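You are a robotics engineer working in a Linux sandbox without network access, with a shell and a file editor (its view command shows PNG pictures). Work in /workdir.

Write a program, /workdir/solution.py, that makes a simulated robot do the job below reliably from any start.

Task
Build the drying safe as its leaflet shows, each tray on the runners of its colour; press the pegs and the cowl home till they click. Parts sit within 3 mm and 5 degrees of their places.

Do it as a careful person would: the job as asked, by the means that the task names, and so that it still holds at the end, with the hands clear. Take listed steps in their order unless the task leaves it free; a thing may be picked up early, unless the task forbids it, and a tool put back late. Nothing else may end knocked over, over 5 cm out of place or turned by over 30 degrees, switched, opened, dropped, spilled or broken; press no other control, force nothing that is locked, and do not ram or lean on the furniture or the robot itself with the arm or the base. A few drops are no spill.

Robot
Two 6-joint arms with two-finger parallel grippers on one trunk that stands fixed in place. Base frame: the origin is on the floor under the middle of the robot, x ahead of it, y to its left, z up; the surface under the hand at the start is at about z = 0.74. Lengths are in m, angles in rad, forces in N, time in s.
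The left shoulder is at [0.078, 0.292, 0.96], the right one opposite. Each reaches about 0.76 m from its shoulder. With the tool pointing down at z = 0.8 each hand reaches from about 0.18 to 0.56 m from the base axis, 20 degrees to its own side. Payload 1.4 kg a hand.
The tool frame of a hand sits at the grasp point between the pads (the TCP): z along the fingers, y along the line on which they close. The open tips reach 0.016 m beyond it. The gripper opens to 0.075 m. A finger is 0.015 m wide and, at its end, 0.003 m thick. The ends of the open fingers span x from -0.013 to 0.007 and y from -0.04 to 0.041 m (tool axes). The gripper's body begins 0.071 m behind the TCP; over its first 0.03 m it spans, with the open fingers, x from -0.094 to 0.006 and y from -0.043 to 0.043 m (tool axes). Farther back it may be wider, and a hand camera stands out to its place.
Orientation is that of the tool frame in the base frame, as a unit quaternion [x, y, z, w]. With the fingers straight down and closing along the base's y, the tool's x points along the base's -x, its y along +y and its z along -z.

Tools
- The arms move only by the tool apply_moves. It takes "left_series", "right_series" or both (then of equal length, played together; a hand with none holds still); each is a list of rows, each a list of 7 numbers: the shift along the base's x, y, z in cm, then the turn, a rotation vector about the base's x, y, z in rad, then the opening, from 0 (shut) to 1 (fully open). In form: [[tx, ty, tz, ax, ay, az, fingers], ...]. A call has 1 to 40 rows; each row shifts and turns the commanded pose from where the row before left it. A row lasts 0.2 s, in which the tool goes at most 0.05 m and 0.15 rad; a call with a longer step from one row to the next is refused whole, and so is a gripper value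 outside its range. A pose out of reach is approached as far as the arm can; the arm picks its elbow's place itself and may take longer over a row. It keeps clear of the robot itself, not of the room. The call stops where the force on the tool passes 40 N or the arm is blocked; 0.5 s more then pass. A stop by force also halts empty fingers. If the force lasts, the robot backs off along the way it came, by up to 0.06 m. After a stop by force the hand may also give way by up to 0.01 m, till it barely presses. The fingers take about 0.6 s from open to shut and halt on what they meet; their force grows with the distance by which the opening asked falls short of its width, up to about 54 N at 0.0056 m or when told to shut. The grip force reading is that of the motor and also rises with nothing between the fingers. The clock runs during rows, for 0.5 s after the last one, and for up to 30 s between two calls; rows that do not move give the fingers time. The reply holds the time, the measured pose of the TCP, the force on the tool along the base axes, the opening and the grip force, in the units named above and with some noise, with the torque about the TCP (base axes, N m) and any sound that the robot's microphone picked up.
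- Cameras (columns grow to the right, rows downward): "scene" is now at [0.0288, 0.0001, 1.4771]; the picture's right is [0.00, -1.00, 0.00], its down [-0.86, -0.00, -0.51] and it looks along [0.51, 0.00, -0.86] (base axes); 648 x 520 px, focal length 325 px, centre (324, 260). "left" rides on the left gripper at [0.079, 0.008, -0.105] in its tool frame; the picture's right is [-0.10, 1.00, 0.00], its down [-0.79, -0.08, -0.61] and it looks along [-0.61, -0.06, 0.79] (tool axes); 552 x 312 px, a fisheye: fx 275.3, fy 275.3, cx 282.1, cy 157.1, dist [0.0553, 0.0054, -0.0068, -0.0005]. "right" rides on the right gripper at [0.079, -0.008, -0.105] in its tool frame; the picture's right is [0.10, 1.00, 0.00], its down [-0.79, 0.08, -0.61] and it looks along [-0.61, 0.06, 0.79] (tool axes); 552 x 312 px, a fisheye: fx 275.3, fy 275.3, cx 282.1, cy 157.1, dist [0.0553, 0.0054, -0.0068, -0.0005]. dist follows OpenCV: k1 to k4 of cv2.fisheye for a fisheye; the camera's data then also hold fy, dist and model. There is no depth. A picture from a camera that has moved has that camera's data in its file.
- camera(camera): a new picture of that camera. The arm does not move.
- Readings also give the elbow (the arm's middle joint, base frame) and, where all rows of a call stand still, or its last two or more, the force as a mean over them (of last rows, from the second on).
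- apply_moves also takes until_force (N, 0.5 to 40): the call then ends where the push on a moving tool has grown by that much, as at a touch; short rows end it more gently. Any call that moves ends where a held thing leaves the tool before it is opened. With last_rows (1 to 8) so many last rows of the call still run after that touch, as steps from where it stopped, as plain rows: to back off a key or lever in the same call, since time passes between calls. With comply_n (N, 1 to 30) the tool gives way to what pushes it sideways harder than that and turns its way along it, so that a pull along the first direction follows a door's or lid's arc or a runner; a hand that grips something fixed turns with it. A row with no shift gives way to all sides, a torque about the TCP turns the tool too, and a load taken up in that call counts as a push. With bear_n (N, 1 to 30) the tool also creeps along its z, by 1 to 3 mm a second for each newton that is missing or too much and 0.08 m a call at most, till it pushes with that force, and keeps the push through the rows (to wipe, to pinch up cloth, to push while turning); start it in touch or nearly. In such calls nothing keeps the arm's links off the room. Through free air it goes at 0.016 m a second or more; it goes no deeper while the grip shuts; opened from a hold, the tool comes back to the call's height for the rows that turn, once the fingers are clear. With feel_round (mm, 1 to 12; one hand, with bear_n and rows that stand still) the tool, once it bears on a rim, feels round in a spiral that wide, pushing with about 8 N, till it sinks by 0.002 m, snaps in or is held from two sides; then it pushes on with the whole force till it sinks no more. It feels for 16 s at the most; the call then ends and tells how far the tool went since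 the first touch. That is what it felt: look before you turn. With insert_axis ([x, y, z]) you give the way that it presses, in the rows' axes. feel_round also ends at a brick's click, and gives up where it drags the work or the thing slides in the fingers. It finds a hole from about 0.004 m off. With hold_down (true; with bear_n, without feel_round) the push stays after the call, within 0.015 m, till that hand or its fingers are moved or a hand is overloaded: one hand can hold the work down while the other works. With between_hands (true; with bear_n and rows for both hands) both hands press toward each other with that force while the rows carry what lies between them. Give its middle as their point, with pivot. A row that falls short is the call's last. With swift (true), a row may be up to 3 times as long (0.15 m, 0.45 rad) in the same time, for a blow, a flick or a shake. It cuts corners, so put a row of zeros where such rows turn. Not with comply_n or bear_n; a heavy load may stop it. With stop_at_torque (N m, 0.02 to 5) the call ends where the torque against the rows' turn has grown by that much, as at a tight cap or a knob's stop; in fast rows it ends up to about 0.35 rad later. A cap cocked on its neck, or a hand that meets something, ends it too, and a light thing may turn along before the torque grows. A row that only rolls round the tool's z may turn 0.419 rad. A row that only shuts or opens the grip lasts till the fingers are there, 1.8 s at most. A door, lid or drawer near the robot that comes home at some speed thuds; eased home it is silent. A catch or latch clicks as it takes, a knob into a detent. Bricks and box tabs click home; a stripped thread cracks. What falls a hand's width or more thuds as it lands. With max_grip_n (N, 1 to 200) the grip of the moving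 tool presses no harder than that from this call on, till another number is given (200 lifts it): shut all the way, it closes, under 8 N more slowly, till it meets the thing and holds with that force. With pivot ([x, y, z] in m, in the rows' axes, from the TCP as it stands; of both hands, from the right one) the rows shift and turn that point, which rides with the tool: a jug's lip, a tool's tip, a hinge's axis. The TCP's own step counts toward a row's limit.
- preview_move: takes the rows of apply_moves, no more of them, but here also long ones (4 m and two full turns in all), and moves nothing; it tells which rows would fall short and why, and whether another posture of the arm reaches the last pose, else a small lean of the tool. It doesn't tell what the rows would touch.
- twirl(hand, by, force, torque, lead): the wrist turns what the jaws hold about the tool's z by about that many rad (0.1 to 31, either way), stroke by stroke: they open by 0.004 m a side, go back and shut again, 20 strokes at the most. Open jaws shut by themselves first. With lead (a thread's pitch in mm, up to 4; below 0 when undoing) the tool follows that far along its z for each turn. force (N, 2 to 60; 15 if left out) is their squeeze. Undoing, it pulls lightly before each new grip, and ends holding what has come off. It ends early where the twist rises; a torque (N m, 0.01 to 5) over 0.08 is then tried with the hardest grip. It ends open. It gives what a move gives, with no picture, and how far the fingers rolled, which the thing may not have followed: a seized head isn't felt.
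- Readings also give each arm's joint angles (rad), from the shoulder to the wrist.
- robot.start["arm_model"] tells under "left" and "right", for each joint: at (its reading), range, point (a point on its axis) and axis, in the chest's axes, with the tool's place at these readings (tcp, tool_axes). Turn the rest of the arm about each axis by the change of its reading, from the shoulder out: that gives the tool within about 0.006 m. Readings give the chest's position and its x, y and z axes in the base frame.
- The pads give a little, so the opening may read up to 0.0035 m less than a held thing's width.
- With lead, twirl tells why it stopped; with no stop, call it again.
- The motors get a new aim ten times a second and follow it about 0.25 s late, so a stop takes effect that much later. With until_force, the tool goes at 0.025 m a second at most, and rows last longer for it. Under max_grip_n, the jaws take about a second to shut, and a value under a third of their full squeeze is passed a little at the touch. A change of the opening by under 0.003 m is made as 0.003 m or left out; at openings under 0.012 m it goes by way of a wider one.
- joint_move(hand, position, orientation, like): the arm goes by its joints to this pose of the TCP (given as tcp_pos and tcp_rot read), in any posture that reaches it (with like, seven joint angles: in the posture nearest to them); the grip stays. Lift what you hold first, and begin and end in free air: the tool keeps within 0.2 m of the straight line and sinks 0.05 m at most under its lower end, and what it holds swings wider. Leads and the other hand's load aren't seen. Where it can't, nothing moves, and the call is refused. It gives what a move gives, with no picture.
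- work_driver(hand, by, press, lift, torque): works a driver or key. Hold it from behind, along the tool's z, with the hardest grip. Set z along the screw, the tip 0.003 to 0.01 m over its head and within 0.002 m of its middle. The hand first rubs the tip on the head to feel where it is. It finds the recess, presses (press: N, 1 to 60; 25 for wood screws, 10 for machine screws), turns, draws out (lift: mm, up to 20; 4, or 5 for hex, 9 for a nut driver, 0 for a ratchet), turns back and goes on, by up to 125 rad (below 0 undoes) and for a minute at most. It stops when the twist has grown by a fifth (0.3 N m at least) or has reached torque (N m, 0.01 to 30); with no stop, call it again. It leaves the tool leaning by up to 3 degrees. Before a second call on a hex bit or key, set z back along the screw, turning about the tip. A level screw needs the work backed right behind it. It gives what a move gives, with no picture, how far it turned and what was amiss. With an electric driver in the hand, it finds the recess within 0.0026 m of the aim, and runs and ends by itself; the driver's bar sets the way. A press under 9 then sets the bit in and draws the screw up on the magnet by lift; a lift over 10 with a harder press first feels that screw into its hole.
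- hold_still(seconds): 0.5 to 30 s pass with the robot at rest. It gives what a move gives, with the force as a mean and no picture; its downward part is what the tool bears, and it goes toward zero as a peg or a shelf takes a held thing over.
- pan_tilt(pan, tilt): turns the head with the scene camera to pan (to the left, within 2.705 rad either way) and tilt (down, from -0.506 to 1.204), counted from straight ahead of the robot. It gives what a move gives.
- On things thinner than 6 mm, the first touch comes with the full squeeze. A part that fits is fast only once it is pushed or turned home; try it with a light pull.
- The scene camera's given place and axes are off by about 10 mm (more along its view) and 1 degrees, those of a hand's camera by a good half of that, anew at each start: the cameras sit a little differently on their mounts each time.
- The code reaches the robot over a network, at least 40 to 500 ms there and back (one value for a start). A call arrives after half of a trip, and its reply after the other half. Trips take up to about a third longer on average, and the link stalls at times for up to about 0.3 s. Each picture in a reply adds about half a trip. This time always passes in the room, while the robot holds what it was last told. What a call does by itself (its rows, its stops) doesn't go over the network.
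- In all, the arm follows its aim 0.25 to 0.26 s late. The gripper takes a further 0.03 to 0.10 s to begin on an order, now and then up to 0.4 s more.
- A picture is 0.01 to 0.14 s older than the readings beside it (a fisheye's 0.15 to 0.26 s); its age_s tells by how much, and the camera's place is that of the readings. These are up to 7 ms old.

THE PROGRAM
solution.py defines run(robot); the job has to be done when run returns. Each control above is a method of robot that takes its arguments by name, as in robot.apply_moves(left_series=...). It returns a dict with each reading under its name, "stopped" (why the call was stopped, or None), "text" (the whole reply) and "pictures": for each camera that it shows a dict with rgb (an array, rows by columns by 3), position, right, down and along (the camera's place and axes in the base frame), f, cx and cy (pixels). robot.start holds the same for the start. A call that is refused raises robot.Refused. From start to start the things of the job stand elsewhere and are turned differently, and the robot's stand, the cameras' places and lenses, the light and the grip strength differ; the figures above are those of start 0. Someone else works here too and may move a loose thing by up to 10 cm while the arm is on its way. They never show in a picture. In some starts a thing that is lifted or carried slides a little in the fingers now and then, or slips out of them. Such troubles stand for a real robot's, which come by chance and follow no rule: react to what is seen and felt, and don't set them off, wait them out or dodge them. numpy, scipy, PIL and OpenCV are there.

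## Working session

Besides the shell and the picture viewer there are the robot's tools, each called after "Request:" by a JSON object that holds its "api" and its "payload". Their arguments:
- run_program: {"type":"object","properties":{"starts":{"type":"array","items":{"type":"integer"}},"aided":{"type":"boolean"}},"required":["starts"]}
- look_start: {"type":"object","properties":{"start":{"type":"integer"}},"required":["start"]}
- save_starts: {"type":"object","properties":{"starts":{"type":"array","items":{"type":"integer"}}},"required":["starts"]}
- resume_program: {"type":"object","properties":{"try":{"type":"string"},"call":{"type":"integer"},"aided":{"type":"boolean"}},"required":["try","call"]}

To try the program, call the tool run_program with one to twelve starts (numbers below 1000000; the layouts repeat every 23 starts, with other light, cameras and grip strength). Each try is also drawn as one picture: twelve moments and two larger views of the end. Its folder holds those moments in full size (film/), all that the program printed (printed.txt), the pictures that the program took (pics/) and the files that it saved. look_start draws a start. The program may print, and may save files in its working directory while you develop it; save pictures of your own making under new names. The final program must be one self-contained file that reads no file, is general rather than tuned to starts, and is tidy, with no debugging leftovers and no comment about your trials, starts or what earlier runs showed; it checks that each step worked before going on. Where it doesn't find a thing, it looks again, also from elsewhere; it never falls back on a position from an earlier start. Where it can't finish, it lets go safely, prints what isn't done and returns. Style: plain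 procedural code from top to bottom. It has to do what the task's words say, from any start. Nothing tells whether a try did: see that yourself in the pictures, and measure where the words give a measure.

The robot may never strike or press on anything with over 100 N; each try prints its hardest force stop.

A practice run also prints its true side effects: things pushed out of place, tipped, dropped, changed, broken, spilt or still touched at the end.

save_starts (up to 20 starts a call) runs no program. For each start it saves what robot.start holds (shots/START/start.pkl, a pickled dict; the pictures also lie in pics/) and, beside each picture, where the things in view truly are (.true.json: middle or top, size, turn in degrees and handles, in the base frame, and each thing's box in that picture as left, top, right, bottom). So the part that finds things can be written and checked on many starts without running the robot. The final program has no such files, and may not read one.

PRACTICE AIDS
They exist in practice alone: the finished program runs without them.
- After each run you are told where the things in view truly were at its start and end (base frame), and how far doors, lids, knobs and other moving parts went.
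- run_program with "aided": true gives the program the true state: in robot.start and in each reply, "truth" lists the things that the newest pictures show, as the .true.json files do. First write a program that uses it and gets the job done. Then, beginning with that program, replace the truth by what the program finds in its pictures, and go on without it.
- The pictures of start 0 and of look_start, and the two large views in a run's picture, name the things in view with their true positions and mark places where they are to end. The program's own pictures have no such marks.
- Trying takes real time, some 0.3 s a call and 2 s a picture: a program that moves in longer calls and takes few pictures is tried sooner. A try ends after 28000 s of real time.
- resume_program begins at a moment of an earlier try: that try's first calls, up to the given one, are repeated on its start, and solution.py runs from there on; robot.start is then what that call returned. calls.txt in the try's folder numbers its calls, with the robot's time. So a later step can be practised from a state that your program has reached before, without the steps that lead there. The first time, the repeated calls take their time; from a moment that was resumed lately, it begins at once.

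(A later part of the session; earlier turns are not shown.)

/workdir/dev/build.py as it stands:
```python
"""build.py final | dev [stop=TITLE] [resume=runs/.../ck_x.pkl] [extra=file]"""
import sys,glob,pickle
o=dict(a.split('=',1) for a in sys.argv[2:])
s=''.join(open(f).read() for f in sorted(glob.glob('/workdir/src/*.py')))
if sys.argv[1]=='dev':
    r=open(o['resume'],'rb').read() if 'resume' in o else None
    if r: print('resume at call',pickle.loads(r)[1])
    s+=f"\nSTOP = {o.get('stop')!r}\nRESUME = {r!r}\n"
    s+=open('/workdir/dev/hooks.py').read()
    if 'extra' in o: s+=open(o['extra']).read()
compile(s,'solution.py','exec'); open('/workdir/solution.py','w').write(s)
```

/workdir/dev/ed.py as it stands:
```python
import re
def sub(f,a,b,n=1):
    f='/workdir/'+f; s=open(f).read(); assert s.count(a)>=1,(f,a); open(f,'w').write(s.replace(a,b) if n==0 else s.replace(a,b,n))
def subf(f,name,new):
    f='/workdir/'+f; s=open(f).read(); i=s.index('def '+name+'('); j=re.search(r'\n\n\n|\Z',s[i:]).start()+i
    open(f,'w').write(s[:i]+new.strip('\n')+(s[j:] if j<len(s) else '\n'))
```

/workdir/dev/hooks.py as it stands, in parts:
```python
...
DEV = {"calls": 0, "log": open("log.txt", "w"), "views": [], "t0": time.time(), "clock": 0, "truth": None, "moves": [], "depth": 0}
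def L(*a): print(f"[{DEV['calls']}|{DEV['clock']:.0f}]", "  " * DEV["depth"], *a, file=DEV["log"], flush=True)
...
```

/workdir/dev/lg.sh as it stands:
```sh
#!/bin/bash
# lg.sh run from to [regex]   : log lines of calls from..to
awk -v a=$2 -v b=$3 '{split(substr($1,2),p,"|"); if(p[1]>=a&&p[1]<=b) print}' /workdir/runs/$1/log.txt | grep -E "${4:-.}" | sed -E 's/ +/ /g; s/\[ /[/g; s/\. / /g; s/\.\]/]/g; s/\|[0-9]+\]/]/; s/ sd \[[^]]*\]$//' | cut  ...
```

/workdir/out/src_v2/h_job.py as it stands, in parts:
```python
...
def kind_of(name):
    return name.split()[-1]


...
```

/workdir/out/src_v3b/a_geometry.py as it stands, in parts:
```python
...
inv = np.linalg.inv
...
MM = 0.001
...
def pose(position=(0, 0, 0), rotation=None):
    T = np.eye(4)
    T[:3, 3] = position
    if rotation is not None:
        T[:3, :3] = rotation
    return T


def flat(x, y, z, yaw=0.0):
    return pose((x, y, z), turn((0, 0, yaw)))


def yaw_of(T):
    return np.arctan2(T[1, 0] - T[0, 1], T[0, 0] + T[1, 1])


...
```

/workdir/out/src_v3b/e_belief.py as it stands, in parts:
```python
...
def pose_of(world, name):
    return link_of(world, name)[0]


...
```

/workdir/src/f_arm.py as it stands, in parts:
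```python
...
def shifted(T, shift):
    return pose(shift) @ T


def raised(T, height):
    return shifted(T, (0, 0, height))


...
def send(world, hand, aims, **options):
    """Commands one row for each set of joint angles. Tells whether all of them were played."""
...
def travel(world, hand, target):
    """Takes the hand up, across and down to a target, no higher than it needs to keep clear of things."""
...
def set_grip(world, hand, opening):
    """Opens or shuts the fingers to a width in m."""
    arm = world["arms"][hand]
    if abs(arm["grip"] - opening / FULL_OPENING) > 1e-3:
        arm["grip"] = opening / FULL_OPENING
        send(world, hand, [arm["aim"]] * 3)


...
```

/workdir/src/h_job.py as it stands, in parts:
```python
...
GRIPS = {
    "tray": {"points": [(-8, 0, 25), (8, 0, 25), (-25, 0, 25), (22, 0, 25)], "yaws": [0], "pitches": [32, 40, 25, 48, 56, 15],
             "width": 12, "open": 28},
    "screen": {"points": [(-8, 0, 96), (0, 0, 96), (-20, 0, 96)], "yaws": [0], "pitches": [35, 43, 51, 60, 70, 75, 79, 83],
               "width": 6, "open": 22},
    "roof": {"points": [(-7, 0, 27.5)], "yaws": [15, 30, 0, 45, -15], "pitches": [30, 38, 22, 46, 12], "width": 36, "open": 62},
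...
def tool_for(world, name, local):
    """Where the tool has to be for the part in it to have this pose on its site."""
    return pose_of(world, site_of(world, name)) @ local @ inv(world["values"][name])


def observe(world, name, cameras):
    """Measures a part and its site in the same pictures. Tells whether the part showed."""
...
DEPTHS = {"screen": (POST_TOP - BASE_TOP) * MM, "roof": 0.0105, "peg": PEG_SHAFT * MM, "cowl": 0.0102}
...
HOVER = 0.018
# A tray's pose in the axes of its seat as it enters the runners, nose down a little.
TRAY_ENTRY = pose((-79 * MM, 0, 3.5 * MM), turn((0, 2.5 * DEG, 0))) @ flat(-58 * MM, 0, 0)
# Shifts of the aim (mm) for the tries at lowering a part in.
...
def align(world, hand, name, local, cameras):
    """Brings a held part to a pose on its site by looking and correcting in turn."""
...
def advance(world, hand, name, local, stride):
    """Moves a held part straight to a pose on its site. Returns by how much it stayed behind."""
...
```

Request:
{"api": "run_program", "payload": {"starts": [38,39,40,41,42,43,44,45,46,47,48,49]}}

```text
start 38: the program ran to its end; ended at 700 s after 427 calls; force stops 1, the hardest at 40 N; side effects: none; picture: runs/026_start38/film.png
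truly, at the start (base frame, m): mesh screen middle [0.536, -0.253, 0.799], turned 9.0 degrees; mesh screen middle [0.542, -0.288, 0.799], turned 9.0 degrees; mesh screen middle [0.548, -0.324, 0.799], turned 9.0 degrees; mesh screen middle [0.554, -0.359, 0.799], turned 9.0 degrees; root drying tray middle [0.553, 0.14, 0.751], turned -102.0 degrees; leaf drying tray middle [0.374, 0.336, 0.751], turned -68.0 degrees; flower drying tray middle [0.38, 0.151, 0.751], turned -81.0 degrees; safe roof middle [0.365, -0.308, 0.757], turned -90.0 degrees; roof peg middle [0.496, 0.299, 0.76], turned -65.0 degrees; roof peg middle [0.517, 0.255, 0.76], turned -65.0 degrees; vent cowl middle [0.632, 0.26, 0.755], turned -110.0 degrees; hopper lid middle [0.412, 0.515, 0.749], turned -90.0 degrees; mill crank middle [0.346, 0.613, 0.753], turned -82.0 degrees; ring burr middle [0.462, 0.595, 0.748], turned -90.0 degrees; spacer ring middle [0.512, 0.505, 0.744], turned -90.0 degrees; screen stand middle [0.545, -0.306, 0.758], turned -81.0 degrees
truly, at the end (base frame, m): mesh screen middle [0.526, -0.116, 0.803], turned 0.0 degrees; mesh screen middle [0.461, -0.049, 0.804], turned 90.0 degrees; root drying tray middle [0.528, -0.049, 0.775], turned -90.0 degrees; leaf drying tray middle [0.528, -0.051, 0.805], turned -90.0 degrees; flower drying tray middle [0.528, -0.049, 0.835], turned -90.0 degrees; safe roof middle [0.527, -0.05, 0.871], turned -90.0 degrees; roof peg middle [0.594, 0.018, 0.86], turned -83.0 degrees; roof peg middle [0.459, -0.118, 0.86], turned -87.0 degrees; vent cowl middle [0.527, -0.05, 0.893], turned -148.0 degrees; hopper lid middle [0.412, 0.515, 0.749], turned -90.0 degrees; peg block middle [0.507, 0.277, 0.751], turned -65.0 degrees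; screen stand middle [0.545, -0.306, 0.758], turned -81.0 degrees; spacer ring middle [0.512, 0.505, 0.744], turned -90.0 degrees; mill crank middle [0.346, 0.613, 0.753], turned -82.0 degrees; ring burr middle [0.462, 0.595, 0.748], turned -90.0 degrees; burr spindle middle [0.572, 0.585, 0.794], turned -90.0 degrees
Not done: []

start 39: the program ran to its end; ended at 737 s after 451 calls; force stops 0; side effects: none; picture: runs/026_start39/film.png
truly, at the start (base frame, m): mesh screen middle [0.58, -0.257, 0.799], turned -3.0 degrees; mesh screen middle [0.578, -0.293, 0.799], turned -3.0 degrees; mesh screen middle [0.576, -0.329, 0.799], turned -3.0 degrees; mesh screen middle [0.574, -0.365, 0.799], turned -3.0 degrees; root drying tray middle [0.518, 0.154, 0.751], turned -87.0 degrees; leaf drying tray middle [0.358, 0.327, 0.751], turned -106.0 degrees; flower drying tray middle [0.338, 0.065, 0.751], turned -98.0 degrees; safe roof middle [0.401, -0.27, 0.757], turned -90.0 degrees; roof peg middle [0.466, 0.314, 0.76], turned -85.0 degrees; roof peg middle [0.47, 0.266, 0.76], turned -85.0 degrees; vent cowl middle [0.569, 0.296, 0.755], turned -111.0 degrees; hopper lid middle [0.412, 0.515, 0.749], turned -90.0 degrees; mill crank middle [0.346, 0.613, 0.753], turned -82.0 degrees; ring burr middle [0.462, 0.595, 0.748], turned -90.0 degrees; spacer ring middle [0.512, 0.505, 0.744], turned -90.0 degrees; peg block middle [0.468, 0.29, 0.751], turned -85.0 degrees
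truly, at the end (base frame, m): mesh screen middle [0.526, -0.116, 0.804], turned 0.0 degrees; mesh screen middle [0.461, -0.051, 0.804], turned 90.0 degrees; root drying tray middle [0.528, -0.049, 0.775], turned -90.0 degrees; leaf drying tray middle [0.528, -0.05, 0.805], turned -90.0 degrees; flower drying tray middle [0.528, -0.05, 0.835], turned -90.0 degrees; safe roof middle [0.527, -0.05, 0.871], turned -90.0 degrees; roof peg middle [0.46, -0.118, 0.86], turned -115.0 degrees; roof peg middle [0.595, 0.018, 0.86], turned -96.0 degrees; vent cowl middle [0.527, -0.05, 0.893], turned -133.0 degrees; peg block middle [0.468, 0.29, 0.751], turned -85.0 degrees; hopper lid middle [0.412, 0.515, 0.749], turned -90.0 degrees; spacer ring middle [0.512, 0.505, 0.744], turned -90.0 degrees; mill crank middle [0.346, 0.613, 0.753], turned -82.0 degrees; ring burr middle [0.462, 0.595, 0.748], turned -90.0 degrees; screen stand middle [0.577, -0.311, 0.758], turned -93.0 degrees; burr spindle middle [0.572, 0.585, 0.794], turned -90.0 degrees
Not done: []

start 40: the program ran to its end; ended at 750 s after 461 calls; force stops 0; side effects: none; picture: runs/026_start40/film.png
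truly, at the start (base frame, m): mesh screen middle [0.532, -0.238, 0.799], turned 1.0 degrees; mesh screen middle [0.532, -0.274, 0.799], turned 1.0 degrees; mesh screen middle [0.533, -0.31, 0.799], turned 1.0 degrees; mesh screen middle [0.534, -0.346, 0.799], turned 1.0 degrees; root drying tray middle [0.519, 0.15, 0.751], turned -106.0 degrees; leaf drying tray middle [0.365, 0.299, 0.751], turned -102.0 degrees; flower drying tray middle [0.357, 0.026, 0.751], turned -106.0 degrees; safe roof middle [0.359, -0.199, 0.757], turned -82.0 degrees; roof peg middle [0.489, 0.345, 0.76], turned -74.0 degrees; roof peg middle [0.503, 0.299, 0.76], turned -74.0 degrees; vent cowl middle [0.64, 0.248, 0.755], turned -72.0 degrees; peg block middle [0.496, 0.322, 0.751], turned -74.0 degrees; screen stand middle [0.533, -0.292, 0.758], turned -89.0 degrees; top board middle [0.537, -0.62, 0.76], turned 0.0 degrees
truly, at the end (base frame, m): mesh screen middle [0.528, -0.116, 0.803], turned 0.0 degrees; mesh screen middle [0.461, -0.051, 0.803], turned 90.0 degrees; root drying tray middle [0.528, -0.05, 0.775], turned -90.0 degrees; leaf drying tray middle [0.528, -0.049, 0.805], turned -90.0 degrees; flower drying tray middle [0.528, -0.051, 0.835], turned -90.0 degrees; safe roof middle [0.528, -0.05, 0.871], turned -90.0 degrees; roof peg middle [0.594, 0.017, 0.86], turned -94.0 degrees; roof peg middle [0.46, -0.118, 0.86], turned -101.0 degrees; vent cowl middle [0.528, -0.05, 0.893], turned -107.0 degrees; hopper lid middle [0.412, 0.515, 0.749], turned -90.0 degrees; peg block middle [0.496, 0.322, 0.751], turned -74.0 degrees; screen stand middle [0.533, -0.293, 0.758], turned -89.0 degrees; spacer ring middle [0.512, 0.505, 0.744], turned -90.0 degrees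; mill crank middle [0.347, 0.613, 0.753], turned -82.0 degrees; ring burr middle [0.462, 0.595, 0.748], turned -90.0 degrees; burr spindle middle [0.572, 0.585, 0.794], turned -90.0 degrees
Not done: []

start 41: the program ran to its end; ended at 792 s after 437 calls; force stops 0; side effects: none; picture: runs/026_start41/film.png
truly, at the start (base frame, m): mesh screen middle [0.53, -0.265, 0.799], turned 36.0 degrees; mesh screen middle [0.551, -0.294, 0.799], turned 36.0 degrees; mesh screen middle [0.572, -0.323, 0.799], turned 36.0 degrees; mesh screen middle [0.593, -0.352, 0.799], turned 36.0 degrees; root drying tray middle [0.517, 0.142, 0.751], turned -92.0 degrees; leaf drying tray middle [0.351, 0.31, 0.751], turned -114.0 degrees; flower drying tray middle [0.327, 0.107, 0.751], turned -93.0 degrees; safe roof middle [0.362, -0.286, 0.757], turned -103.0 degrees; roof peg middle [0.488, 0.288, 0.76], turned -111.0 degrees; roof peg middle [0.471, 0.243, 0.76], turned -111.0 degrees; vent cowl middle [0.572, 0.287, 0.755], turned -69.0 degrees; hopper lid middle [0.412, 0.515, 0.749], turned -90.0 degrees; mill crank middle [0.347, 0.613, 0.753], turned -82.0 degrees; ring burr middle [0.462, 0.595, 0.748], turned -90.0 degrees; spacer ring middle [0.512, 0.505, 0.744], turned -90.0 degrees; peg block middle [0.479, 0.266, 0.751], turned -111.0 degrees
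truly, at the end (base frame, m): mesh screen middle [0.527, -0.116, 0.803], turned 0.0 degrees; mesh screen middle [0.461, -0.051, 0.804], turned 90.0 degrees; root drying tray middle [0.528, -0.05, 0.775], turned -90.0 degrees; leaf drying tray middle [0.528, -0.05, 0.805], turned -90.0 degrees; flower drying tray middle [0.528, -0.051, 0.835], turned -90.0 degrees; safe roof middle [0.528, -0.051, 0.871], turned -90.0 degrees; roof peg middle [0.459, -0.118, 0.86], turned -137.0 degrees; roof peg middle [0.594, 0.017, 0.86], turned -120.0 degrees; vent cowl middle [0.528, -0.051, 0.893], turned -91.0 degrees; hopper lid middle [0.412, 0.515, 0.749], turned -90.0 degrees; peg block middle [0.479, 0.266, 0.751], turned -111.0 degrees; spacer ring middle [0.512, 0.505, 0.744], turned -90.0 degrees; screen stand middle [0.561, -0.307, 0.758], turned -54.0 degrees; mill crank middle [0.347, 0.613, 0.753], turned -82.0 degrees; ring burr middle [0.462, 0.595, 0.748], turned -90.0 degrees; burr spindle middle [0.572, 0.585, 0.794], turned -90.0 degrees
Not done: []

start 42: the program ran to its end; ended at 768 s after 478 calls; force stops 0; side effects: none; picture: runs/026_start42/film.png
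truly, at the start (base frame, m): mesh screen middle [0.575, -0.211, 0.799], turned -14.0 degrees; mesh screen middle [0.566, -0.246, 0.799], turned -14.0 degrees; mesh screen middle [0.558, -0.281, 0.799], turned -14.0 degrees; mesh screen middle [0.549, -0.316, 0.799], turned -14.0 degrees; root drying tray middle [0.518, 0.144, 0.751], turned -69.0 degrees; leaf drying tray middle [0.352, 0.295, 0.751], turned -96.0 degrees; flower drying tray middle [0.362, 0.143, 0.751], turned -86.0 degrees; safe roof middle [0.357, -0.269, 0.757], turned -83.0 degrees; roof peg middle [0.463, 0.306, 0.76], turned -68.0 degrees; roof peg middle [0.481, 0.261, 0.76], turned -68.0 degrees; vent cowl middle [0.586, 0.295, 0.755], turned -61.0 degrees; hopper lid middle [0.412, 0.515, 0.749], turned -90.0 degrees; mill crank middle [0.347, 0.613, 0.753], turned -82.0 degrees; ring burr middle [0.462, 0.595, 0.748], turned -90.0 degrees; spacer ring middle [0.512, 0.505, 0.744], turned -90.0 degrees; peg block middle [0.472, 0.283, 0.751], turned -68.0 degrees
truly, at the end (base frame, m): mesh screen middle [0.528, -0.116, 0.803], turned 0.0 degrees; mesh screen middle [0.461, -0.05, 0.803], turned 90.0 degrees; root drying tray middle [0.528, -0.05, 0.775], turned -90.0 degrees; leaf drying tray middle [0.528, -0.05, 0.805], turned -90.0 degrees; flower drying tray middle [0.528, -0.05, 0.835], turned -90.0 degrees; safe roof middle [0.527, -0.051, 0.871], turned -90.0 degrees; roof peg middle [0.594, 0.017, 0.86], turned -87.0 degrees; roof peg middle [0.459, -0.118, 0.86], turned -90.0 degrees; vent cowl middle [0.527, -0.051, 0.893], turned -102.0 degrees; peg block middle [0.471, 0.284, 0.751], turned -67.0 degrees; hopper lid middle [0.412, 0.515, 0.749], turned -90.0 degrees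; spacer ring middle [0.512, 0.505, 0.744], turned -90.0 degrees; mill crank middle [0.347, 0.613, 0.753], turned -82.0 degrees; screen stand middle [0.561, -0.265, 0.758], turned -104.0 degrees; ring burr middle [0.462, 0.595, 0.748], turned -90.0 degrees; burr spindle middle [0.572, 0.585, 0.794], turned -90.0 degrees
Not done: []

start 43: the program ran to its end; ended at 922 s after 507 calls; force stops 0; side effects: none; picture: runs/026_start43/film.png
truly, at the start (base frame, m): mesh screen middle [0.577, -0.248, 0.799], turned -23.0 degrees; mesh screen middle [0.563, -0.281, 0.799], turned -23.0 degrees; mesh screen middle [0.548, -0.314, 0.799], turned -23.0 degrees; mesh screen middle [0.534, -0.348, 0.799], turned -23.0 degrees; root drying tray middle [0.54, 0.151, 0.751], turned -95.0 degrees; leaf drying tray middle [0.371, 0.313, 0.751], turned -80.0 degrees; flower drying tray middle [0.361, 0.056, 0.751], turned -98.0 degrees; safe roof middle [0.356, -0.233, 0.757], turned -95.0 degrees; roof peg middle [0.503, 0.31, 0.76], turned -88.0 degrees; roof peg middle [0.505, 0.262, 0.76], turned -88.0 degrees; vent cowl middle [0.601, 0.252, 0.755], turned -89.0 degrees; hopper lid middle [0.412, 0.515, 0.749], turned -90.0 degrees; mill crank middle [0.347, 0.613, 0.753], turned -82.0 degrees; ring burr middle [0.462, 0.595, 0.748], turned -90.0 degrees; spacer ring middle [0.512, 0.505, 0.744], turned -90.0 degrees; screen stand middle [0.555, -0.298, 0.758], turned -113.0 degrees
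truly, at the end (base frame, m): mesh screen middle [0.527, -0.116, 0.803], turned 0.0 degrees; mesh screen middle [0.461, -0.051, 0.803], turned 90.0 degrees; root drying tray middle [0.528, -0.05, 0.775], turned -90.0 degrees; leaf drying tray middle [0.528, -0.05, 0.805], turned -90.0 degrees; flower drying tray middle [0.528, -0.05, 0.835], turned -90.0 degrees; safe roof middle [0.527, -0.05, 0.871], turned -90.0 degrees; roof peg middle [0.595, 0.017, 0.86], turned -106.0 degrees; roof peg middle [0.459, -0.118, 0.861], turned -107.0 degrees; vent cowl middle [0.527, -0.05, 0.893], turned -106.0 degrees; hopper lid middle [0.412, 0.515, 0.749], turned -90.0 degrees; peg block middle [0.503, 0.286, 0.751], turned -88.0 degrees; spacer ring middle [0.512, 0.505, 0.744], turned -90.0 degrees; mill crank middle [0.347, 0.613, 0.753], turned -82.0 degrees; screen stand middle [0.555, -0.298, 0.758], turned -113.0 degrees; ring burr middle [0.462, 0.595, 0.748], turned -90.0 degrees; burr spindle middle [0.572, 0.585, 0.794], turned -90.0 degrees
Not done: []

start 44: the program ran to its end; ended at 830 s after 442 calls; force stops 0; side effects: none; picture: runs/026_start44/film.png
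truly, at the start (base frame, m): mesh screen middle [0.545, -0.262, 0.799], turned 11.0 degrees; mesh screen middle [0.553, -0.297, 0.799], turned 11.0 degrees; mesh screen middle [0.56, -0.332, 0.799], turned 11.0 degrees; mesh screen middle [0.567, -0.368, 0.799], turned 11.0 degrees; root drying tray middle [0.513, 0.129, 0.751], turned -75.0 degrees; leaf drying tray middle [0.377, 0.277, 0.751], turned -90.0 degrees; flower drying tray middle [0.351, 0.123, 0.751], turned -78.0 degrees; safe roof middle [0.356, -0.254, 0.757], turned -95.0 degrees; roof peg middle [0.52, 0.326, 0.76], turned -99.0 degrees; roof peg middle [0.512, 0.278, 0.76], turned -99.0 degrees; vent cowl middle [0.622, 0.215, 0.755], turned -97.0 degrees; peg block middle [0.516, 0.302, 0.751], turned -99.0 degrees; top board middle [0.537, -0.62, 0.76], turned 0.0 degrees; screen stand middle [0.556, -0.315, 0.758], turned -79.0 degrees; corrugated card middle [0.537, -0.706, 0.756], turned 0.0 degrees
truly, at the end (base frame, m): mesh screen middle [0.527, -0.117, 0.803], turned 0.0 degrees; mesh screen middle [0.461, -0.05, 0.804], turned 90.0 degrees; root drying tray middle [0.528, -0.05, 0.775], turned -90.0 degrees; leaf drying tray middle [0.528, -0.05, 0.805], turned -90.0 degrees; flower drying tray middle [0.528, -0.05, 0.835], turned -90.0 degrees; safe roof middle [0.527, -0.05, 0.871], turned -90.0 degrees; roof peg middle [0.46, -0.118, 0.86], turned -131.0 degrees; roof peg middle [0.595, 0.017, 0.86], turned -118.0 degrees; vent cowl middle [0.527, -0.05, 0.893], turned -111.0 degrees; hopper lid middle [0.412, 0.515, 0.749], turned -90.0 degrees; peg block middle [0.516, 0.301, 0.751], turned -99.0 degrees; spacer ring middle [0.512, 0.505, 0.744], turned -90.0 degrees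; screen stand middle [0.556, -0.315, 0.758], turned -78.0 degrees; mill crank middle [0.347, 0.613, 0.753], turned -82.0 degrees; ring burr middle [0.462, 0.595, 0.748], turned -90.0 degrees; burr spindle middle [0.572, 0.585, 0.794], turned -90.0 degrees
Not done: []

start 45: the program ran to its end; ended at 776 s after 497 calls; force stops 0; side effects: none; picture: runs/026_start45/film.png
truly, at the start (base frame, m): mesh screen middle [0.55, -0.256, 0.799], turned -6.0 degrees; mesh screen middle [0.547, -0.291, 0.799], turned -6.0 degrees; mesh screen middle [0.543, -0.327, 0.799], turned -6.0 degrees; mesh screen middle [0.539, -0.363, 0.799], turned -6.0 degrees; root drying tray middle [0.511, 0.142, 0.751], turned -89.0 degrees; leaf drying tray middle [0.332, 0.263, 0.751], turned -85.0 degrees; flower drying tray middle [0.344, 0.09, 0.751], turned -80.0 degrees; safe roof middle [0.362, -0.247, 0.757], turned -88.0 degrees; roof peg middle [0.478, 0.34, 0.76], turned -98.0 degrees; roof peg middle [0.472, 0.292, 0.76], turned -98.0 degrees; vent cowl middle [0.572, 0.298, 0.755], turned -94.0 degrees; hopper lid middle [0.412, 0.515, 0.749], turned -90.0 degrees; mill crank middle [0.346, 0.613, 0.753], turned -82.0 degrees; ring burr middle [0.462, 0.595, 0.748], turned -90.0 degrees; spacer ring middle [0.512, 0.505, 0.744], turned -90.0 degrees; peg block middle [0.475, 0.316, 0.751], turned -98.0 degrees
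truly, at the end (base frame, m): mesh screen middle [0.526, -0.116, 0.803], turned 0.0 degrees; mesh screen middle [0.461, -0.05, 0.803], turned 90.0 degrees; root drying tray middle [0.528, -0.05, 0.775], turned -90.0 degrees; leaf drying tray middle [0.528, -0.049, 0.805], turned -90.0 degrees; flower drying tray middle [0.528, -0.05, 0.835], turned -90.0 degrees; safe roof middle [0.528, -0.049, 0.871], turned -90.0 degrees; roof peg middle [0.46, -0.118, 0.86], turned -130.0 degrees; roof peg middle [0.594, 0.018, 0.86], turned -117.0 degrees; vent cowl middle [0.528, -0.049, 0.893], turned -116.0 degrees; peg block middle [0.475, 0.315, 0.751], turned -98.0 degrees; hopper lid middle [0.412, 0.515, 0.749], turned -90.0 degrees; screen stand middle [0.545, -0.309, 0.758], turned -96.0 degrees; spacer ring middle [0.512, 0.505, 0.744], turned -90.0 degrees; mill crank middle [0.346, 0.613, 0.753], turned -82.0 degrees; ring burr middle [0.462, 0.595, 0.748], turned -90.0 degrees; burr spindle middle [0.572, 0.585, 0.794], turned -90.0 degrees
Not done: []

start 46: the program ran to its end; ended at 833 s after 467 calls; force stops 0; side effects: none; picture: runs/026_start46/film.png
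truly, at the start (base frame, m): mesh screen middle [0.538, -0.227, 0.799], turned 17.0 degrees; mesh screen middle [0.549, -0.261, 0.799], turned 17.0 degrees; mesh screen middle [0.56, -0.295, 0.799], turned 17.0 degrees; mesh screen middle [0.57, -0.33, 0.799], turned 17.0 degrees; root drying tray middle [0.577, 0.159, 0.751], turned -80.0 degrees; leaf drying tray middle [0.353, 0.312, 0.751], turned -113.0 degrees; flower drying tray middle [0.37, 0.026, 0.751], turned -120.0 degrees; safe roof middle [0.357, -0.304, 0.757], turned -91.0 degrees; roof peg middle [0.494, 0.338, 0.76], turned -111.0 degrees; roof peg middle [0.477, 0.294, 0.76], turned -111.0 degrees; vent cowl middle [0.648, 0.287, 0.755], turned -84.0 degrees; hopper lid middle [0.412, 0.515, 0.749], turned -90.0 degrees; mill crank middle [0.346, 0.613, 0.753], turned -82.0 degrees; ring burr middle [0.462, 0.595, 0.748], turned -90.0 degrees; spacer ring middle [0.512, 0.505, 0.744], turned -90.0 degrees; peg block middle [0.485, 0.316, 0.751], turned -111.0 degrees
truly, at the end (base frame, m): mesh screen middle [0.526, -0.117, 0.803], turned 0.0 degrees; mesh screen middle [0.461, -0.05, 0.804], turned 90.0 degrees; root drying tray middle [0.528, -0.05, 0.775], turned -90.0 degrees; leaf drying tray middle [0.528, -0.05, 0.805], turned -90.0 degrees; flower drying tray middle [0.528, -0.05, 0.835], turned -90.0 degrees; safe roof middle [0.526, -0.049, 0.871], turned -90.0 degrees; roof peg middle [0.46, -0.118, 0.86], turned -136.0 degrees; roof peg middle [0.594, 0.018, 0.86], turned -122.0 degrees; vent cowl middle [0.526, -0.049, 0.893], turned -124.0 degrees; hopper lid middle [0.412, 0.515, 0.749], turned -90.0 degrees; peg block middle [0.485, 0.315, 0.751], turned -110.0 degrees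; mill crank middle [0.346, 0.613, 0.753], turned -82.0 degrees; screen stand middle [0.554, -0.278, 0.758], turned -73.0 degrees; spacer ring middle [0.512, 0.505, 0.744], turned -90.0 degrees; ring burr middle [0.462, 0.595, 0.748], turned -90.0 degrees; burr spindle middle [0.572, 0.585, 0.794], turned -90.0 degrees
Not done: []

start 47: the program ran to its end; ended at 831 s after 491 calls; force stops 0; side effects: none; picture: runs/026_start47/film.png
truly, at the start (base frame, m): mesh screen middle [0.538, -0.241, 0.799], turned 1.0 degrees; mesh screen middle [0.539, -0.277, 0.799], turned 1.0 degrees; mesh screen middle [0.539, -0.313, 0.799], turned 1.0 degrees; mesh screen middle [0.54, -0.349, 0.799], turned 1.0 degrees; root drying tray middle [0.639, 0.161, 0.751], turned -96.0 degrees; leaf drying tray middle [0.349, 0.318, 0.751], turned -115.0 degrees; flower drying tray middle [0.38, 0.163, 0.751], turned -78.0 degrees; safe roof middle [0.359, -0.252, 0.757], turned -91.0 degrees; roof peg middle [0.478, 0.344, 0.76], turned -79.0 degrees; roof peg middle [0.487, 0.297, 0.76], turned -79.0 degrees; vent cowl middle [0.673, 0.28, 0.755], turned -82.0 degrees; hopper lid middle [0.412, 0.515, 0.749], turned -90.0 degrees; mill crank middle [0.347, 0.613, 0.753], turned -82.0 degrees; ring burr middle [0.462, 0.595, 0.748], turned -90.0 degrees; spacer ring middle [0.512, 0.505, 0.744], turned -90.0 degrees; peg block middle [0.483, 0.321, 0.751], turned -79.0 degrees
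truly, at the end (base frame, m): mesh screen middle [0.527, -0.116, 0.804], turned 0.0 degrees; mesh screen middle [0.461, -0.049, 0.804], turned 90.0 degrees; root drying tray middle [0.528, -0.05, 0.775], turned -90.0 degrees; leaf drying tray middle [0.528, -0.049, 0.805], turned -90.0 degrees; flower drying tray middle [0.528, -0.051, 0.835], turned -90.0 degrees; safe roof middle [0.526, -0.05, 0.871], turned -90.0 degrees; roof peg middle [0.595, 0.017, 0.86], turned -94.0 degrees; roof peg middle [0.46, -0.118, 0.86], turned -105.0 degrees; vent cowl middle [0.526, -0.05, 0.893], turned -97.0 degrees; peg block middle [0.483, 0.321, 0.751], turned -79.0 degrees; hopper lid middle [0.412, 0.515, 0.749], turned -90.0 degrees; screen stand middle [0.539, -0.295, 0.758], turned -89.0 degrees; spacer ring middle [0.512, 0.505, 0.744], turned -90.0 degrees; mill crank middle [0.347, 0.613, 0.753], turned -82.0 degrees; ring burr middle [0.462, 0.595, 0.748], turned -90.0 degrees; burr spindle middle [0.572, 0.585, 0.794], turned -90.0 degrees
Not done: []

start 48: the program ran to its end; ended at 906 s after 514 calls; force stops 0; side effects: none; picture: runs/026_start48/film.png
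truly, at the start (base frame, m): mesh screen middle [0.531, -0.216, 0.799], turned 16.0 degrees; mesh screen middle [0.54, -0.25, 0.799], turned 16.0 degrees; mesh screen middle [0.55, -0.285, 0.799], turned 16.0 degrees; mesh screen middle [0.56, -0.32, 0.799], turned 16.0 degrees; root drying tray middle [0.518, 0.147, 0.751], turned -93.0 degrees; leaf drying tray middle [0.326, 0.301, 0.751], turned -94.0 degrees; flower drying tray middle [0.349, 0.096, 0.751], turned -96.0 degrees; safe roof middle [0.377, -0.257, 0.757], turned -90.0 degrees; roof peg middle [0.495, 0.352, 0.76], turned -122.0 degrees; roof peg middle [0.469, 0.311, 0.76], turned -122.0 degrees; vent cowl middle [0.689, 0.181, 0.755], turned -64.0 degrees; peg block middle [0.482, 0.332, 0.751], turned -122.0 degrees; top board middle [0.537, -0.62, 0.76], turned 0.0 degrees; screen stand middle [0.545, -0.268, 0.758], turned -74.0 degrees; hopper lid middle [0.412, 0.515, 0.749], turned -90.0 degrees; corrugated card middle [0.537, -0.706, 0.756], turned 0.0 degrees
truly, at the end (base frame, m): mesh screen middle [0.527, -0.116, 0.803], turned 0.0 degrees; mesh screen middle [0.461, -0.051, 0.803], turned 90.0 degrees; root drying tray middle [0.528, -0.05, 0.775], turned -90.0 degrees; leaf drying tray middle [0.528, -0.049, 0.805], turned -90.0 degrees; flower drying tray middle [0.528, -0.049, 0.835], turned -90.0 degrees; safe roof middle [0.527, -0.05, 0.871], turned -90.0 degrees; roof peg middle [0.46, -0.118, 0.86], turned -162.0 degrees; roof peg middle [0.595, 0.017, 0.86], turned -145.0 degrees; vent cowl middle [0.527, -0.05, 0.893], turned -75.0 degrees; peg block middle [0.482, 0.332, 0.751], turned -122.0 degrees; hopper lid middle [0.412, 0.515, 0.749], turned -90.0 degrees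; spacer ring middle [0.512, 0.505, 0.744], turned -90.0 degrees; screen stand middle [0.545, -0.268, 0.758], turned -74.0 degrees; mill crank middle [0.346, 0.613, 0.753], turned -82.0 degrees; ring burr middle [0.462, 0.595, 0.748], turned -90.0 degrees; burr spindle middle [0.572, 0.585, 0.794], turned -90.0 degrees
Not done: []

start 49: the program ran to its end; ended at 741 s after 446 calls; force stops 0; side effects: none; picture: runs/026_start49/film.png
truly, at the start (base frame, m): mesh screen middle [0.561, -0.213, 0.799], turned -8.0 degrees; mesh screen middle [0.555, -0.249, 0.799], turned -8.0 degrees; mesh screen middle [0.55, -0.284, 0.799], turned -8.0 degrees; mesh screen middle [0.545, -0.32, 0.799], turned -8.0 degrees; root drying tray middle [0.551, 0.146, 0.751], turned -115.0 degrees; leaf drying tray middle [0.346, 0.312, 0.751], turned -96.0 degrees; flower drying tray middle [0.336, 0.067, 0.751], turned -84.0 degrees; safe roof middle [0.37, -0.238, 0.757], turned -96.0 degrees; roof peg middle [0.465, 0.326, 0.76], turned -89.0 degrees; roof peg middle [0.466, 0.278, 0.76], turned -89.0 degrees; vent cowl middle [0.695, 0.27, 0.755], turned -71.0 degrees; hopper lid middle [0.412, 0.515, 0.749], turned -90.0 degrees; mill crank middle [0.347, 0.613, 0.753], turned -82.0 degrees; ring burr middle [0.462, 0.595, 0.748], turned -90.0 degrees; spacer ring middle [0.512, 0.505, 0.744], turned -90.0 degrees; peg block middle [0.465, 0.302, 0.751], turned -89.0 degrees
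truly, at the end (base frame, m): mesh screen middle [0.526, -0.116, 0.803], turned 0.0 degrees; mesh screen middle [0.461, -0.05, 0.803], turned 90.0 degrees; root drying tray middle [0.528, -0.05, 0.775], turned -90.0 degrees; leaf drying tray middle [0.528, -0.049, 0.805], turned -90.0 degrees; flower drying tray middle [0.528, -0.049, 0.835], turned -90.0 degrees; safe roof middle [0.527, -0.051, 0.871], turned -90.0 degrees; roof peg middle [0.459, -0.118, 0.86], turned -121.0 degrees; roof peg middle [0.594, 0.017, 0.86], turned -97.0 degrees; vent cowl middle [0.527, -0.051, 0.893], turned -91.0 degrees; peg block middle [0.465, 0.302, 0.751], turned -88.0 degrees; hopper lid middle [0.412, 0.515, 0.749], turned -90.0 degrees; spacer ring middle [0.512, 0.505, 0.744], turned -90.0 degrees; mill crank middle [0.347, 0.613, 0.753], turned -82.0 degrees; screen stand middle [0.553, -0.267, 0.758], turned -98.0 degrees; ring burr middle [0.462, 0.595, 0.748], turned -90.0 degrees; burr spindle middle [0.572, 0.585, 0.794], turned -90.0 degrees
Not done: []
```

```bash
cd /workdir; cp -r src out/src_v4a; python dev/sm.py 026 | grep -E "==|take|al[3-9F]|no[3-9]|STOP|F[0-9]|chi[0-9]{3}|lose|ins|unseated|push([3-5])|spot[0-7]|aside" | sed -E 's/\[ ?-?[0-9][^]]*\]$//' | cut -c1-160; grep -c "heard: snap" runs/026*/log.txt | sed 's/.*start//; s/.log.txt//' | xargs; grep -n "STEP" runs/026_start43/log.txt | tail -3; dev/lg.sh 026_start43 425 466 "push|TEXT|=advance|=lower|=align|let_go|STEP"
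```

```text
== 026_start38
leaf tray     61+36  p40 chi719 
flower tray   97+32  p40 chi778 
== 026_start39
flower tray  100+33  pNone/25 no1 spot1 
== 026_start40
flower tray   90+34  p40 no1 spot1 
cowl         382+79  p42 al3 alF1 chi53 push27 
== 026_start41
root tray     26+40  p32 no1 spot1 chi1070 
leaf tray     66+40  p40 chi323 
flower tray  106+34  p40 chi1761 
cowl         399+38  p42 push33 ['heard: snap, stopped in row 8 (left hand): the arm was block'] 
== 026_start42
front screen 267+56  p35 al2 alF1 
== 026_start43
root tray     26+49  p40/32 take2 STOP1 travF1 lose1 ins2 chi729 ['stopped in row 6 (left hand): the held thing left the tool; '] 
roof         333+40  p30/30 take2 no1 spot1 
== 026_start44
== 026_start45
root tray     26+58  p40 al2 ins2 
leaf tray     84+37  p40 no1 spot1 chi95 
== 026_start46
leaf tray     60+39  p40/40 take2 no1 spot1 
left screen  142+67  p43 al2 alF1 
back screen  241+48  p79 no3 
cowl         419+48  p42 al2 alF1 push16 
== 026_start47
flower tray   99+50  p40/48 take2 STOP1 travF1 lose1 ins2 ['heard: thud, stopped in row 24 (left hand): the held thing l'] 
left screen  149+52  p43 al2 alF1 
front screen 299+37  p35 chi117 
cowl         447+44  p42/42 take2 no1 spot1 push24 
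== 026_start48
back screen  227+67  p79 al3 no2 chi442 
== 026_start49
left screen  131+44  p43 chi150 
38:3 39:3 40:3 41:3 42:3 43:3 44:3 45:3 46:3 47:3 48:3 49:3
709:[373|672]  #### STEP back peg real 611s cpu 71s
801:[422|762]  #### STEP front peg real 698s cpu 78s
872:[458|827]  #### STEP cowl real 766s cpu 84s
[450] =align True [-0.5 -0.4 1 -0.1 -0 -0.1] 0.8
[451] =advance 1.7 [-1 -0.5 1.7 -0.1 -0.1 -0.1]
[453] =lower_in True
[455] =advance 8.7 [-1 -1.5 8.7 -0.2 -0.4 -0.2]
[456] TEXT ['heard: snap']
[456] push True 12 F [1.1 -0.8 -2.6] tcp [453.3 -111 881.9] pitch 41.7 op14.3
[456] let_go left 1 peg
[458] #### STEP cowl real 766s cpu 84s
```

```bash
cd /workdir; dev/lg.sh 026_start40 398 461 "push|TEXT|=advance|=lower|=align|let_go|STEP|=observe" | cut -c1-100; echo; dev/lg.sh 026_start45 40 72 "TEXT|=advance|=slide|=align|let_go|STEP|=observe|FAIL" | cut -c1-100; echo; dev/lg.sh 026_start39 100 108 | cut -c1-140
```

```text
[398] =observe True cowl [-0.5 0.8 50.8 0.1 0.1 -41.6]
[399] =observe True cowl [-0.5 1.3 50.5 -0.1 0.2 -41.4]
[402] =observe True cowl [1 0.2 37.7 -0.1 -0.2 -41.6]
[405] =observe True cowl [0.2 0.3 38.6 -0.1 0.1 -41.6]
[405] =align True [-0 0.3 0.6 -0.1 0 -0.1] 0.8
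[406] =advance 5.2 [1.9 0 5.2 0 -0.5 -0.1]
[407] =advance 8.2 [2.3 0.3 7.9 0.2 -0.8 0 ]
[409] =observe True cowl [0.2 -0.5 33.5 -0.2 1.1 -41.6]
[414] =observe True cowl [1.6 -1.2 37.7 -0.2 -0.4 -41.5]
[419] =observe True cowl [0.5 -0.8 38.4 -0.2 -0.3 -41.6]
[424] =observe True cowl [-1.2 0.1 38.3 0 0.1 -41.6]
[429] =observe True cowl [1.1 -1.4 40.6 -0.1 -0.4 -41.7]
[429] =align False [1.8 -0.3 2.6 0.1 -0.4 -0.1] 4.5
[433] =observe True cowl [-0.1 -0.4 37.4 0.1 0.1 -41.7]
[438] =observe True cowl [0 0.4 36.4 0.1 0.1 -41.5]
[443] =observe True cowl [-1.1 1.4 34.4 0.2 0.4 -41.6]
[448] =observe True cowl [1 -0.2 39 -0 -0 -41.6]
[448] =align True [0.5 0.1 1 -0 -0 -0 ] 1.2
[449] =advance 1.8 [0.7 -0.6 1.8 -0 -0.2 -0 ]
[451] =observe True cowl [1 -0.3 29.9 -0.1 -0.1 -41.6]
[451] =lower_in True
[453] =advance 1.4 [0.6 -0.1 1.3 0 -0.1 -0.1]
[454] push True 12 F [-0.6 -1.2 -0.5] tcp [522.9 -52.7 905.6] pitch 44.4 op40.3
[455] push True 16 F [-2.5 1.7 -0.3] tcp [523.4 -52.7 905.2] pitch 44.3 op40.3
[456] push True 20 F [-0.5 0.6 -0.7] tcp [523.4 -52.9 905.2] pitch 44.4 op40.3
[457] push True 24 F [2.2 -2.4 0.5] tcp [523.8 -52.4 906.2] pitch 44.5 op40.3
[458] TEXT ['heard: snap']
[458] push True 27 F [0 0.2 -2 ] tcp [522.7 -53.2 904.5] pitch 44.4 op40.3
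[458] let_go left cowl

[46] =observe True root tray [-157.6 2.6 50 0.4 3.2 -0.1]
[48] =observe True root tray [-155.5 -0.2 34 -0.2 2.5 -0.2]
[50] =observe True root tray [-136.9 -0.9 30.4 -0 2.8 -0.3]
[54] =observe True root tray [-136.9 0.2 29 0.2 2.7 0.1]
[54] =align True [-0.6 0.2 -0.8 0.2 0.2 0.1] 0.7
[55] =advance 0.7 [-0.5 -0.1 -1.6 0.1 0.1 0.1]
[56] =advance 16.8 [-16.3 3 -6.2 1.4 2.6 -0.5]
[56] =slide_in False
[59] =observe True root tray [-156.4 2.7 50.3 0.6 3 0.3]
[61] =observe True root tray [-153.7 -1.4 35.8 -0.1 2.2 -0.1]
[63] =observe True root tray [-139.3 -1.5 29.1 0.1 2.4 -0.3]
[67] =observe True root tray [-137 1.3 28.9 0.2 2.4 -0 ]
[71] =observe True root tray [-136.2 0.2 30.1 -0 2.6 0.1]
[71] =align True [0.1 0.2 0.4 -0 0.1 0.1] 0.5
[72] =advance 0.4 [-0.4 0.4 -0.1 -0.1 0.1 0 ]

[100] see l frame OK q0.65 chi7 [-0.1 -1.6 0.6 -0 -0 -0.1]
[100] see l leaf tray OK q0.54 chi1 [0.1 -0.1 0.2 -0.1 0 -0.1]
[100] =observe True leaf tray [0.8 -0.1 53.9 -0.1 0 -0.1]
[100] =is_seated True
[100] #### STEP flower tray real 156s cpu 21s
[100] find flower tray
[101] move l [298 81 833] by [-218.9 151.3 -36.2] err [0.8 -1.5 4.4 -0.4 -0.2 0.1] F [0 0.3 1.3] op19.2
[102] see l flower tray NO q0.26 chi25 [-35.1 -4.7 1.2 -1.1 0.6 1.5]
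[102] spot left flower tray [(0.57, 300.0, 28.0, -10), (0.51, 342.0, 25.0, 80), (0.46, 294.0, -8.0, -10)]
[102] see l flower tray OK q0.76 chi1 [-0.2 0.5 -0.6 -0.3 -0.1 2 ]
[102] =find True
[102] plan left flower tray None
[102] plan right flower tray (array([8., 0., 25]), 'pitch', 25, 'yaw', 0)
[102] take right flower tray
[103] move l [328 371 1007] by [29 291.5 169.3] err [2.1 0.8 -1.5 0.2 0 -0.4] F [-0.2 -0.1 -1.4] op19.2
[103] set_grip right 0.028
[105] move r [318 24 809] by [9.2 397.8 -187.9] err [4.4 0.8 -0.2 0.3 0.1 0.3] F [-0.7 -1.8 0 ] op28.6
[106] see r flower tray OK q0.82 chi1 [-1.6 -0.2 0.7 0.3 0 -0 ]
[107] move r [316 23 786] by [-6 -1 -22.3] err [-0.9 -0.3 2.1 -0.2 0.2 -0.1] F [0.4 0.5 1.1] op28.6
[108] see r flower tray OK q0.74 chi1 [-0.1 0.2 0 -0 0.2 0.1]
```

```bash
cd /workdir; python - <<'E'
import sys; sys.path.insert(0,'dev')
from ed import *
sub('src/h_job.py','pose((-79 * MM, 0, 3.5 * MM)','pose((-79 * MM, 0, 4.1 * MM)')
E
cat > dev/faults.py <<'E'

# ======== recovery tests: the hand lets go on purpose ========
def _drop(world, hand, name):
    L("FAULT drop", name, pose_of(world, name)[:3, 3] * 1e3)
    set_grip(world, hand, GRIPS[kind_of(name)]["open"] * MM); send(world, hand, [world["arms"][hand]["aim"]] * 3)
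    world["arms"][hand]["opening"] = 0.0
def _over(what, dx, dy, dz):
    def f(world, hand, name):
        P = pose_of(world, what)[:3, 3] + np.array([dx, dy, dz]) * MM
        travel(world, hand, flat(*P, yaw_of(pose_of(world, name))) @ inv(world["values"][name]))
    return f
def _entry(x):
    def f(world, hand, name):
        seat = world["errands"][name]["seat"]; entry = seat @ TRAY_ENTRY
        travel(world, hand, tool_for(world, name, shifted(entry, (-0.02, 0, 0.004)))); observe(world, name, [hand]); align(world, hand, name, entry, [hand])
        if x: advance(world, hand, name, shifted(entry, (x * MM, 0, 0)), 0.006)
    return f
def _hover(world, hand, name):
    travel(world, hand, tool_for(world, name, raised(world["errands"][name]["seat"], DEPTHS[kind_of(name)] + HOVER)))
def _here(dz, dx=0, dy=0):
    def f(world, hand, name): travel(world, hand, shifted(pose_of(world, hand), np.array([dx, dy, dz]) * MM))
    return f
_insert = insert
def insert(world, hand, name, attempt):
    if DEV["step"] in FAULTS:
        world["clicked"] = False
        FAULTS.pop(DEV["step"])(world, hand, name); _drop(world, hand, name); return False
    return _insert(world, hand, name, attempt)
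E
(cat dev/faults.py; echo 'FAULTS = {"root tray": _over("flower tray", 30, 85, 70), "leaf tray": _entry(0), "flower tray": _entry(60), "left screen": _hover, "roof": _hover, "back peg": _hover, "cowl": _hover}') > dev/x1.py; python dev/build.py dev extra=dev/x1.py
```

```text
(no output)
```

Request:
{"api": "run_program", "payload": {"starts": [3,6], "aided": true}}

```text
start 3: the program ran to its end; ended at 349 s after 198 calls; force stops 0; side effects: none; picture: runs/027_start3/film.png
truly, at the start (base frame, m): mesh screen middle [0.561, -0.213, 0.799], turned -8.0 degrees; mesh screen middle [0.555, -0.249, 0.799], turned -8.0 degrees; mesh screen middle [0.55, -0.284, 0.799], turned -8.0 degrees; mesh screen middle [0.545, -0.32, 0.799], turned -8.0 degrees; root drying tray middle [0.551, 0.146, 0.751], turned -115.0 degrees; leaf drying tray middle [0.346, 0.312, 0.751], turned -96.0 degrees; flower drying tray middle [0.336, 0.067, 0.751], turned -84.0 degrees; safe roof middle [0.37, -0.238, 0.757], turned -96.0 degrees; roof peg middle [0.465, 0.326, 0.76], turned -89.0 degrees; roof peg middle [0.466, 0.278, 0.76], turned -89.0 degrees; vent cowl middle [0.695, 0.27, 0.755], turned -71.0 degrees; peg block middle [0.465, 0.302, 0.751], turned -89.0 degrees; top board middle [0.537, -0.62, 0.76], turned 0.0 degrees; screen stand middle [0.553, -0.266, 0.758], turned -98.0 degrees; hopper lid middle [0.412, 0.515, 0.749], turned -90.0 degrees; corrugated card middle [0.537, -0.706, 0.756], turned 0.0 degrees
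truly, at the end (base frame, m): mesh screen middle [0.561, -0.213, 0.799], turned -8.0 degrees; mesh screen middle [0.555, -0.249, 0.799], turned -8.0 degrees; mesh screen middle [0.55, -0.284, 0.799], turned -8.0 degrees; mesh screen middle [0.545, -0.32, 0.799], turned -8.0 degrees; root drying tray middle [0.528, -0.051, 0.775], turned -90.0 degrees; leaf drying tray middle [0.528, -0.051, 0.805], turned -90.0 degrees; flower drying tray middle [0.439, -0.05, 0.797], turned -90.0 degrees; safe roof middle [0.37, -0.238, 0.757], turned -96.0 degrees; roof peg middle [0.465, 0.326, 0.76], turned -89.0 degrees; roof peg middle [0.466, 0.278, 0.76], turned -89.0 degrees; vent cowl middle [0.695, 0.27, 0.755], turned -71.0 degrees; peg block middle [0.465, 0.302, 0.751], turned -89.0 degrees; hopper lid middle [0.412, 0.515, 0.749], turned -90.0 degrees; mill crank middle [0.347, 0.613, 0.753], turned -82.0 degrees; spacer ring middle [0.512, 0.505, 0.744], turned -90.0 degrees; screen stand middle [0.553, -0.266, 0.758], turned -98.0 degrees
Not done: ['flower tray', 'left screen', 'right screen', 'back screen', 'front screen', 'roof', 'back peg', 'front peg', 'cowl']

start 6: the program ran to its end; ended at 365 s after 197 calls; force stops 0; side effects: none; picture: runs/027_start6/film.png
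truly, at the start (base frame, m): mesh screen middle [0.542, -0.272, 0.799], turned 13.0 degrees; mesh screen middle [0.55, -0.307, 0.799], turned 13.0 degrees; mesh screen middle [0.558, -0.342, 0.799], turned 13.0 degrees; mesh screen middle [0.566, -0.378, 0.799], turned 13.0 degrees; root drying tray middle [0.546, 0.155, 0.751], turned -82.0 degrees; leaf drying tray middle [0.373, 0.33, 0.751], turned -103.0 degrees; flower drying tray middle [0.35, 0.158, 0.751], turned -74.0 degrees; safe roof middle [0.382, -0.237, 0.757], turned -90.0 degrees; roof peg middle [0.504, 0.312, 0.76], turned -93.0 degrees; roof peg middle [0.502, 0.264, 0.76], turned -93.0 degrees; vent cowl middle [0.62, 0.282, 0.755], turned -65.0 degrees; hopper lid middle [0.412, 0.515, 0.749], turned -90.0 degrees; mill crank middle [0.347, 0.613, 0.753], turned -82.0 degrees; ring burr middle [0.462, 0.595, 0.748], turned -90.0 degrees; spacer ring middle [0.512, 0.505, 0.744], turned -90.0 degrees; screen stand middle [0.554, -0.325, 0.758], turned -77.0 degrees
truly, at the end (base frame, m): mesh screen middle [0.542, -0.272, 0.799], turned 13.0 degrees; mesh screen middle [0.55, -0.307, 0.799], turned 13.0 degrees; mesh screen middle [0.558, -0.342, 0.799], turned 13.0 degrees; mesh screen middle [0.566, -0.378, 0.799], turned 13.0 degrees; root drying tray middle [0.528, -0.051, 0.775], turned -90.0 degrees; leaf drying tray middle [0.528, -0.051, 0.805], turned -90.0 degrees; flower drying tray middle [0.437, -0.051, 0.796], turned -90.0 degrees; safe roof middle [0.382, -0.237, 0.757], turned -90.0 degrees; roof peg middle [0.505, 0.312, 0.76], turned -93.0 degrees; roof peg middle [0.502, 0.264, 0.76], turned -93.0 degrees; vent cowl middle [0.62, 0.282, 0.755], turned -65.0 degrees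; hopper lid middle [0.412, 0.515, 0.749], turned -90.0 degrees; peg block middle [0.503, 0.288, 0.751], turned -93.0 degrees; screen stand middle [0.554, -0.325, 0.758], turned -77.0 degrees; mill crank middle [0.347, 0.613, 0.753], turned -82.0 degrees; spacer ring middle [0.512, 0.505, 0.744], turned -90.0 degrees
Not done: ['flower tray', 'left screen', 'right screen', 'back screen', 'front screen', 'roof', 'back peg', 'front peg', 'cowl']
```

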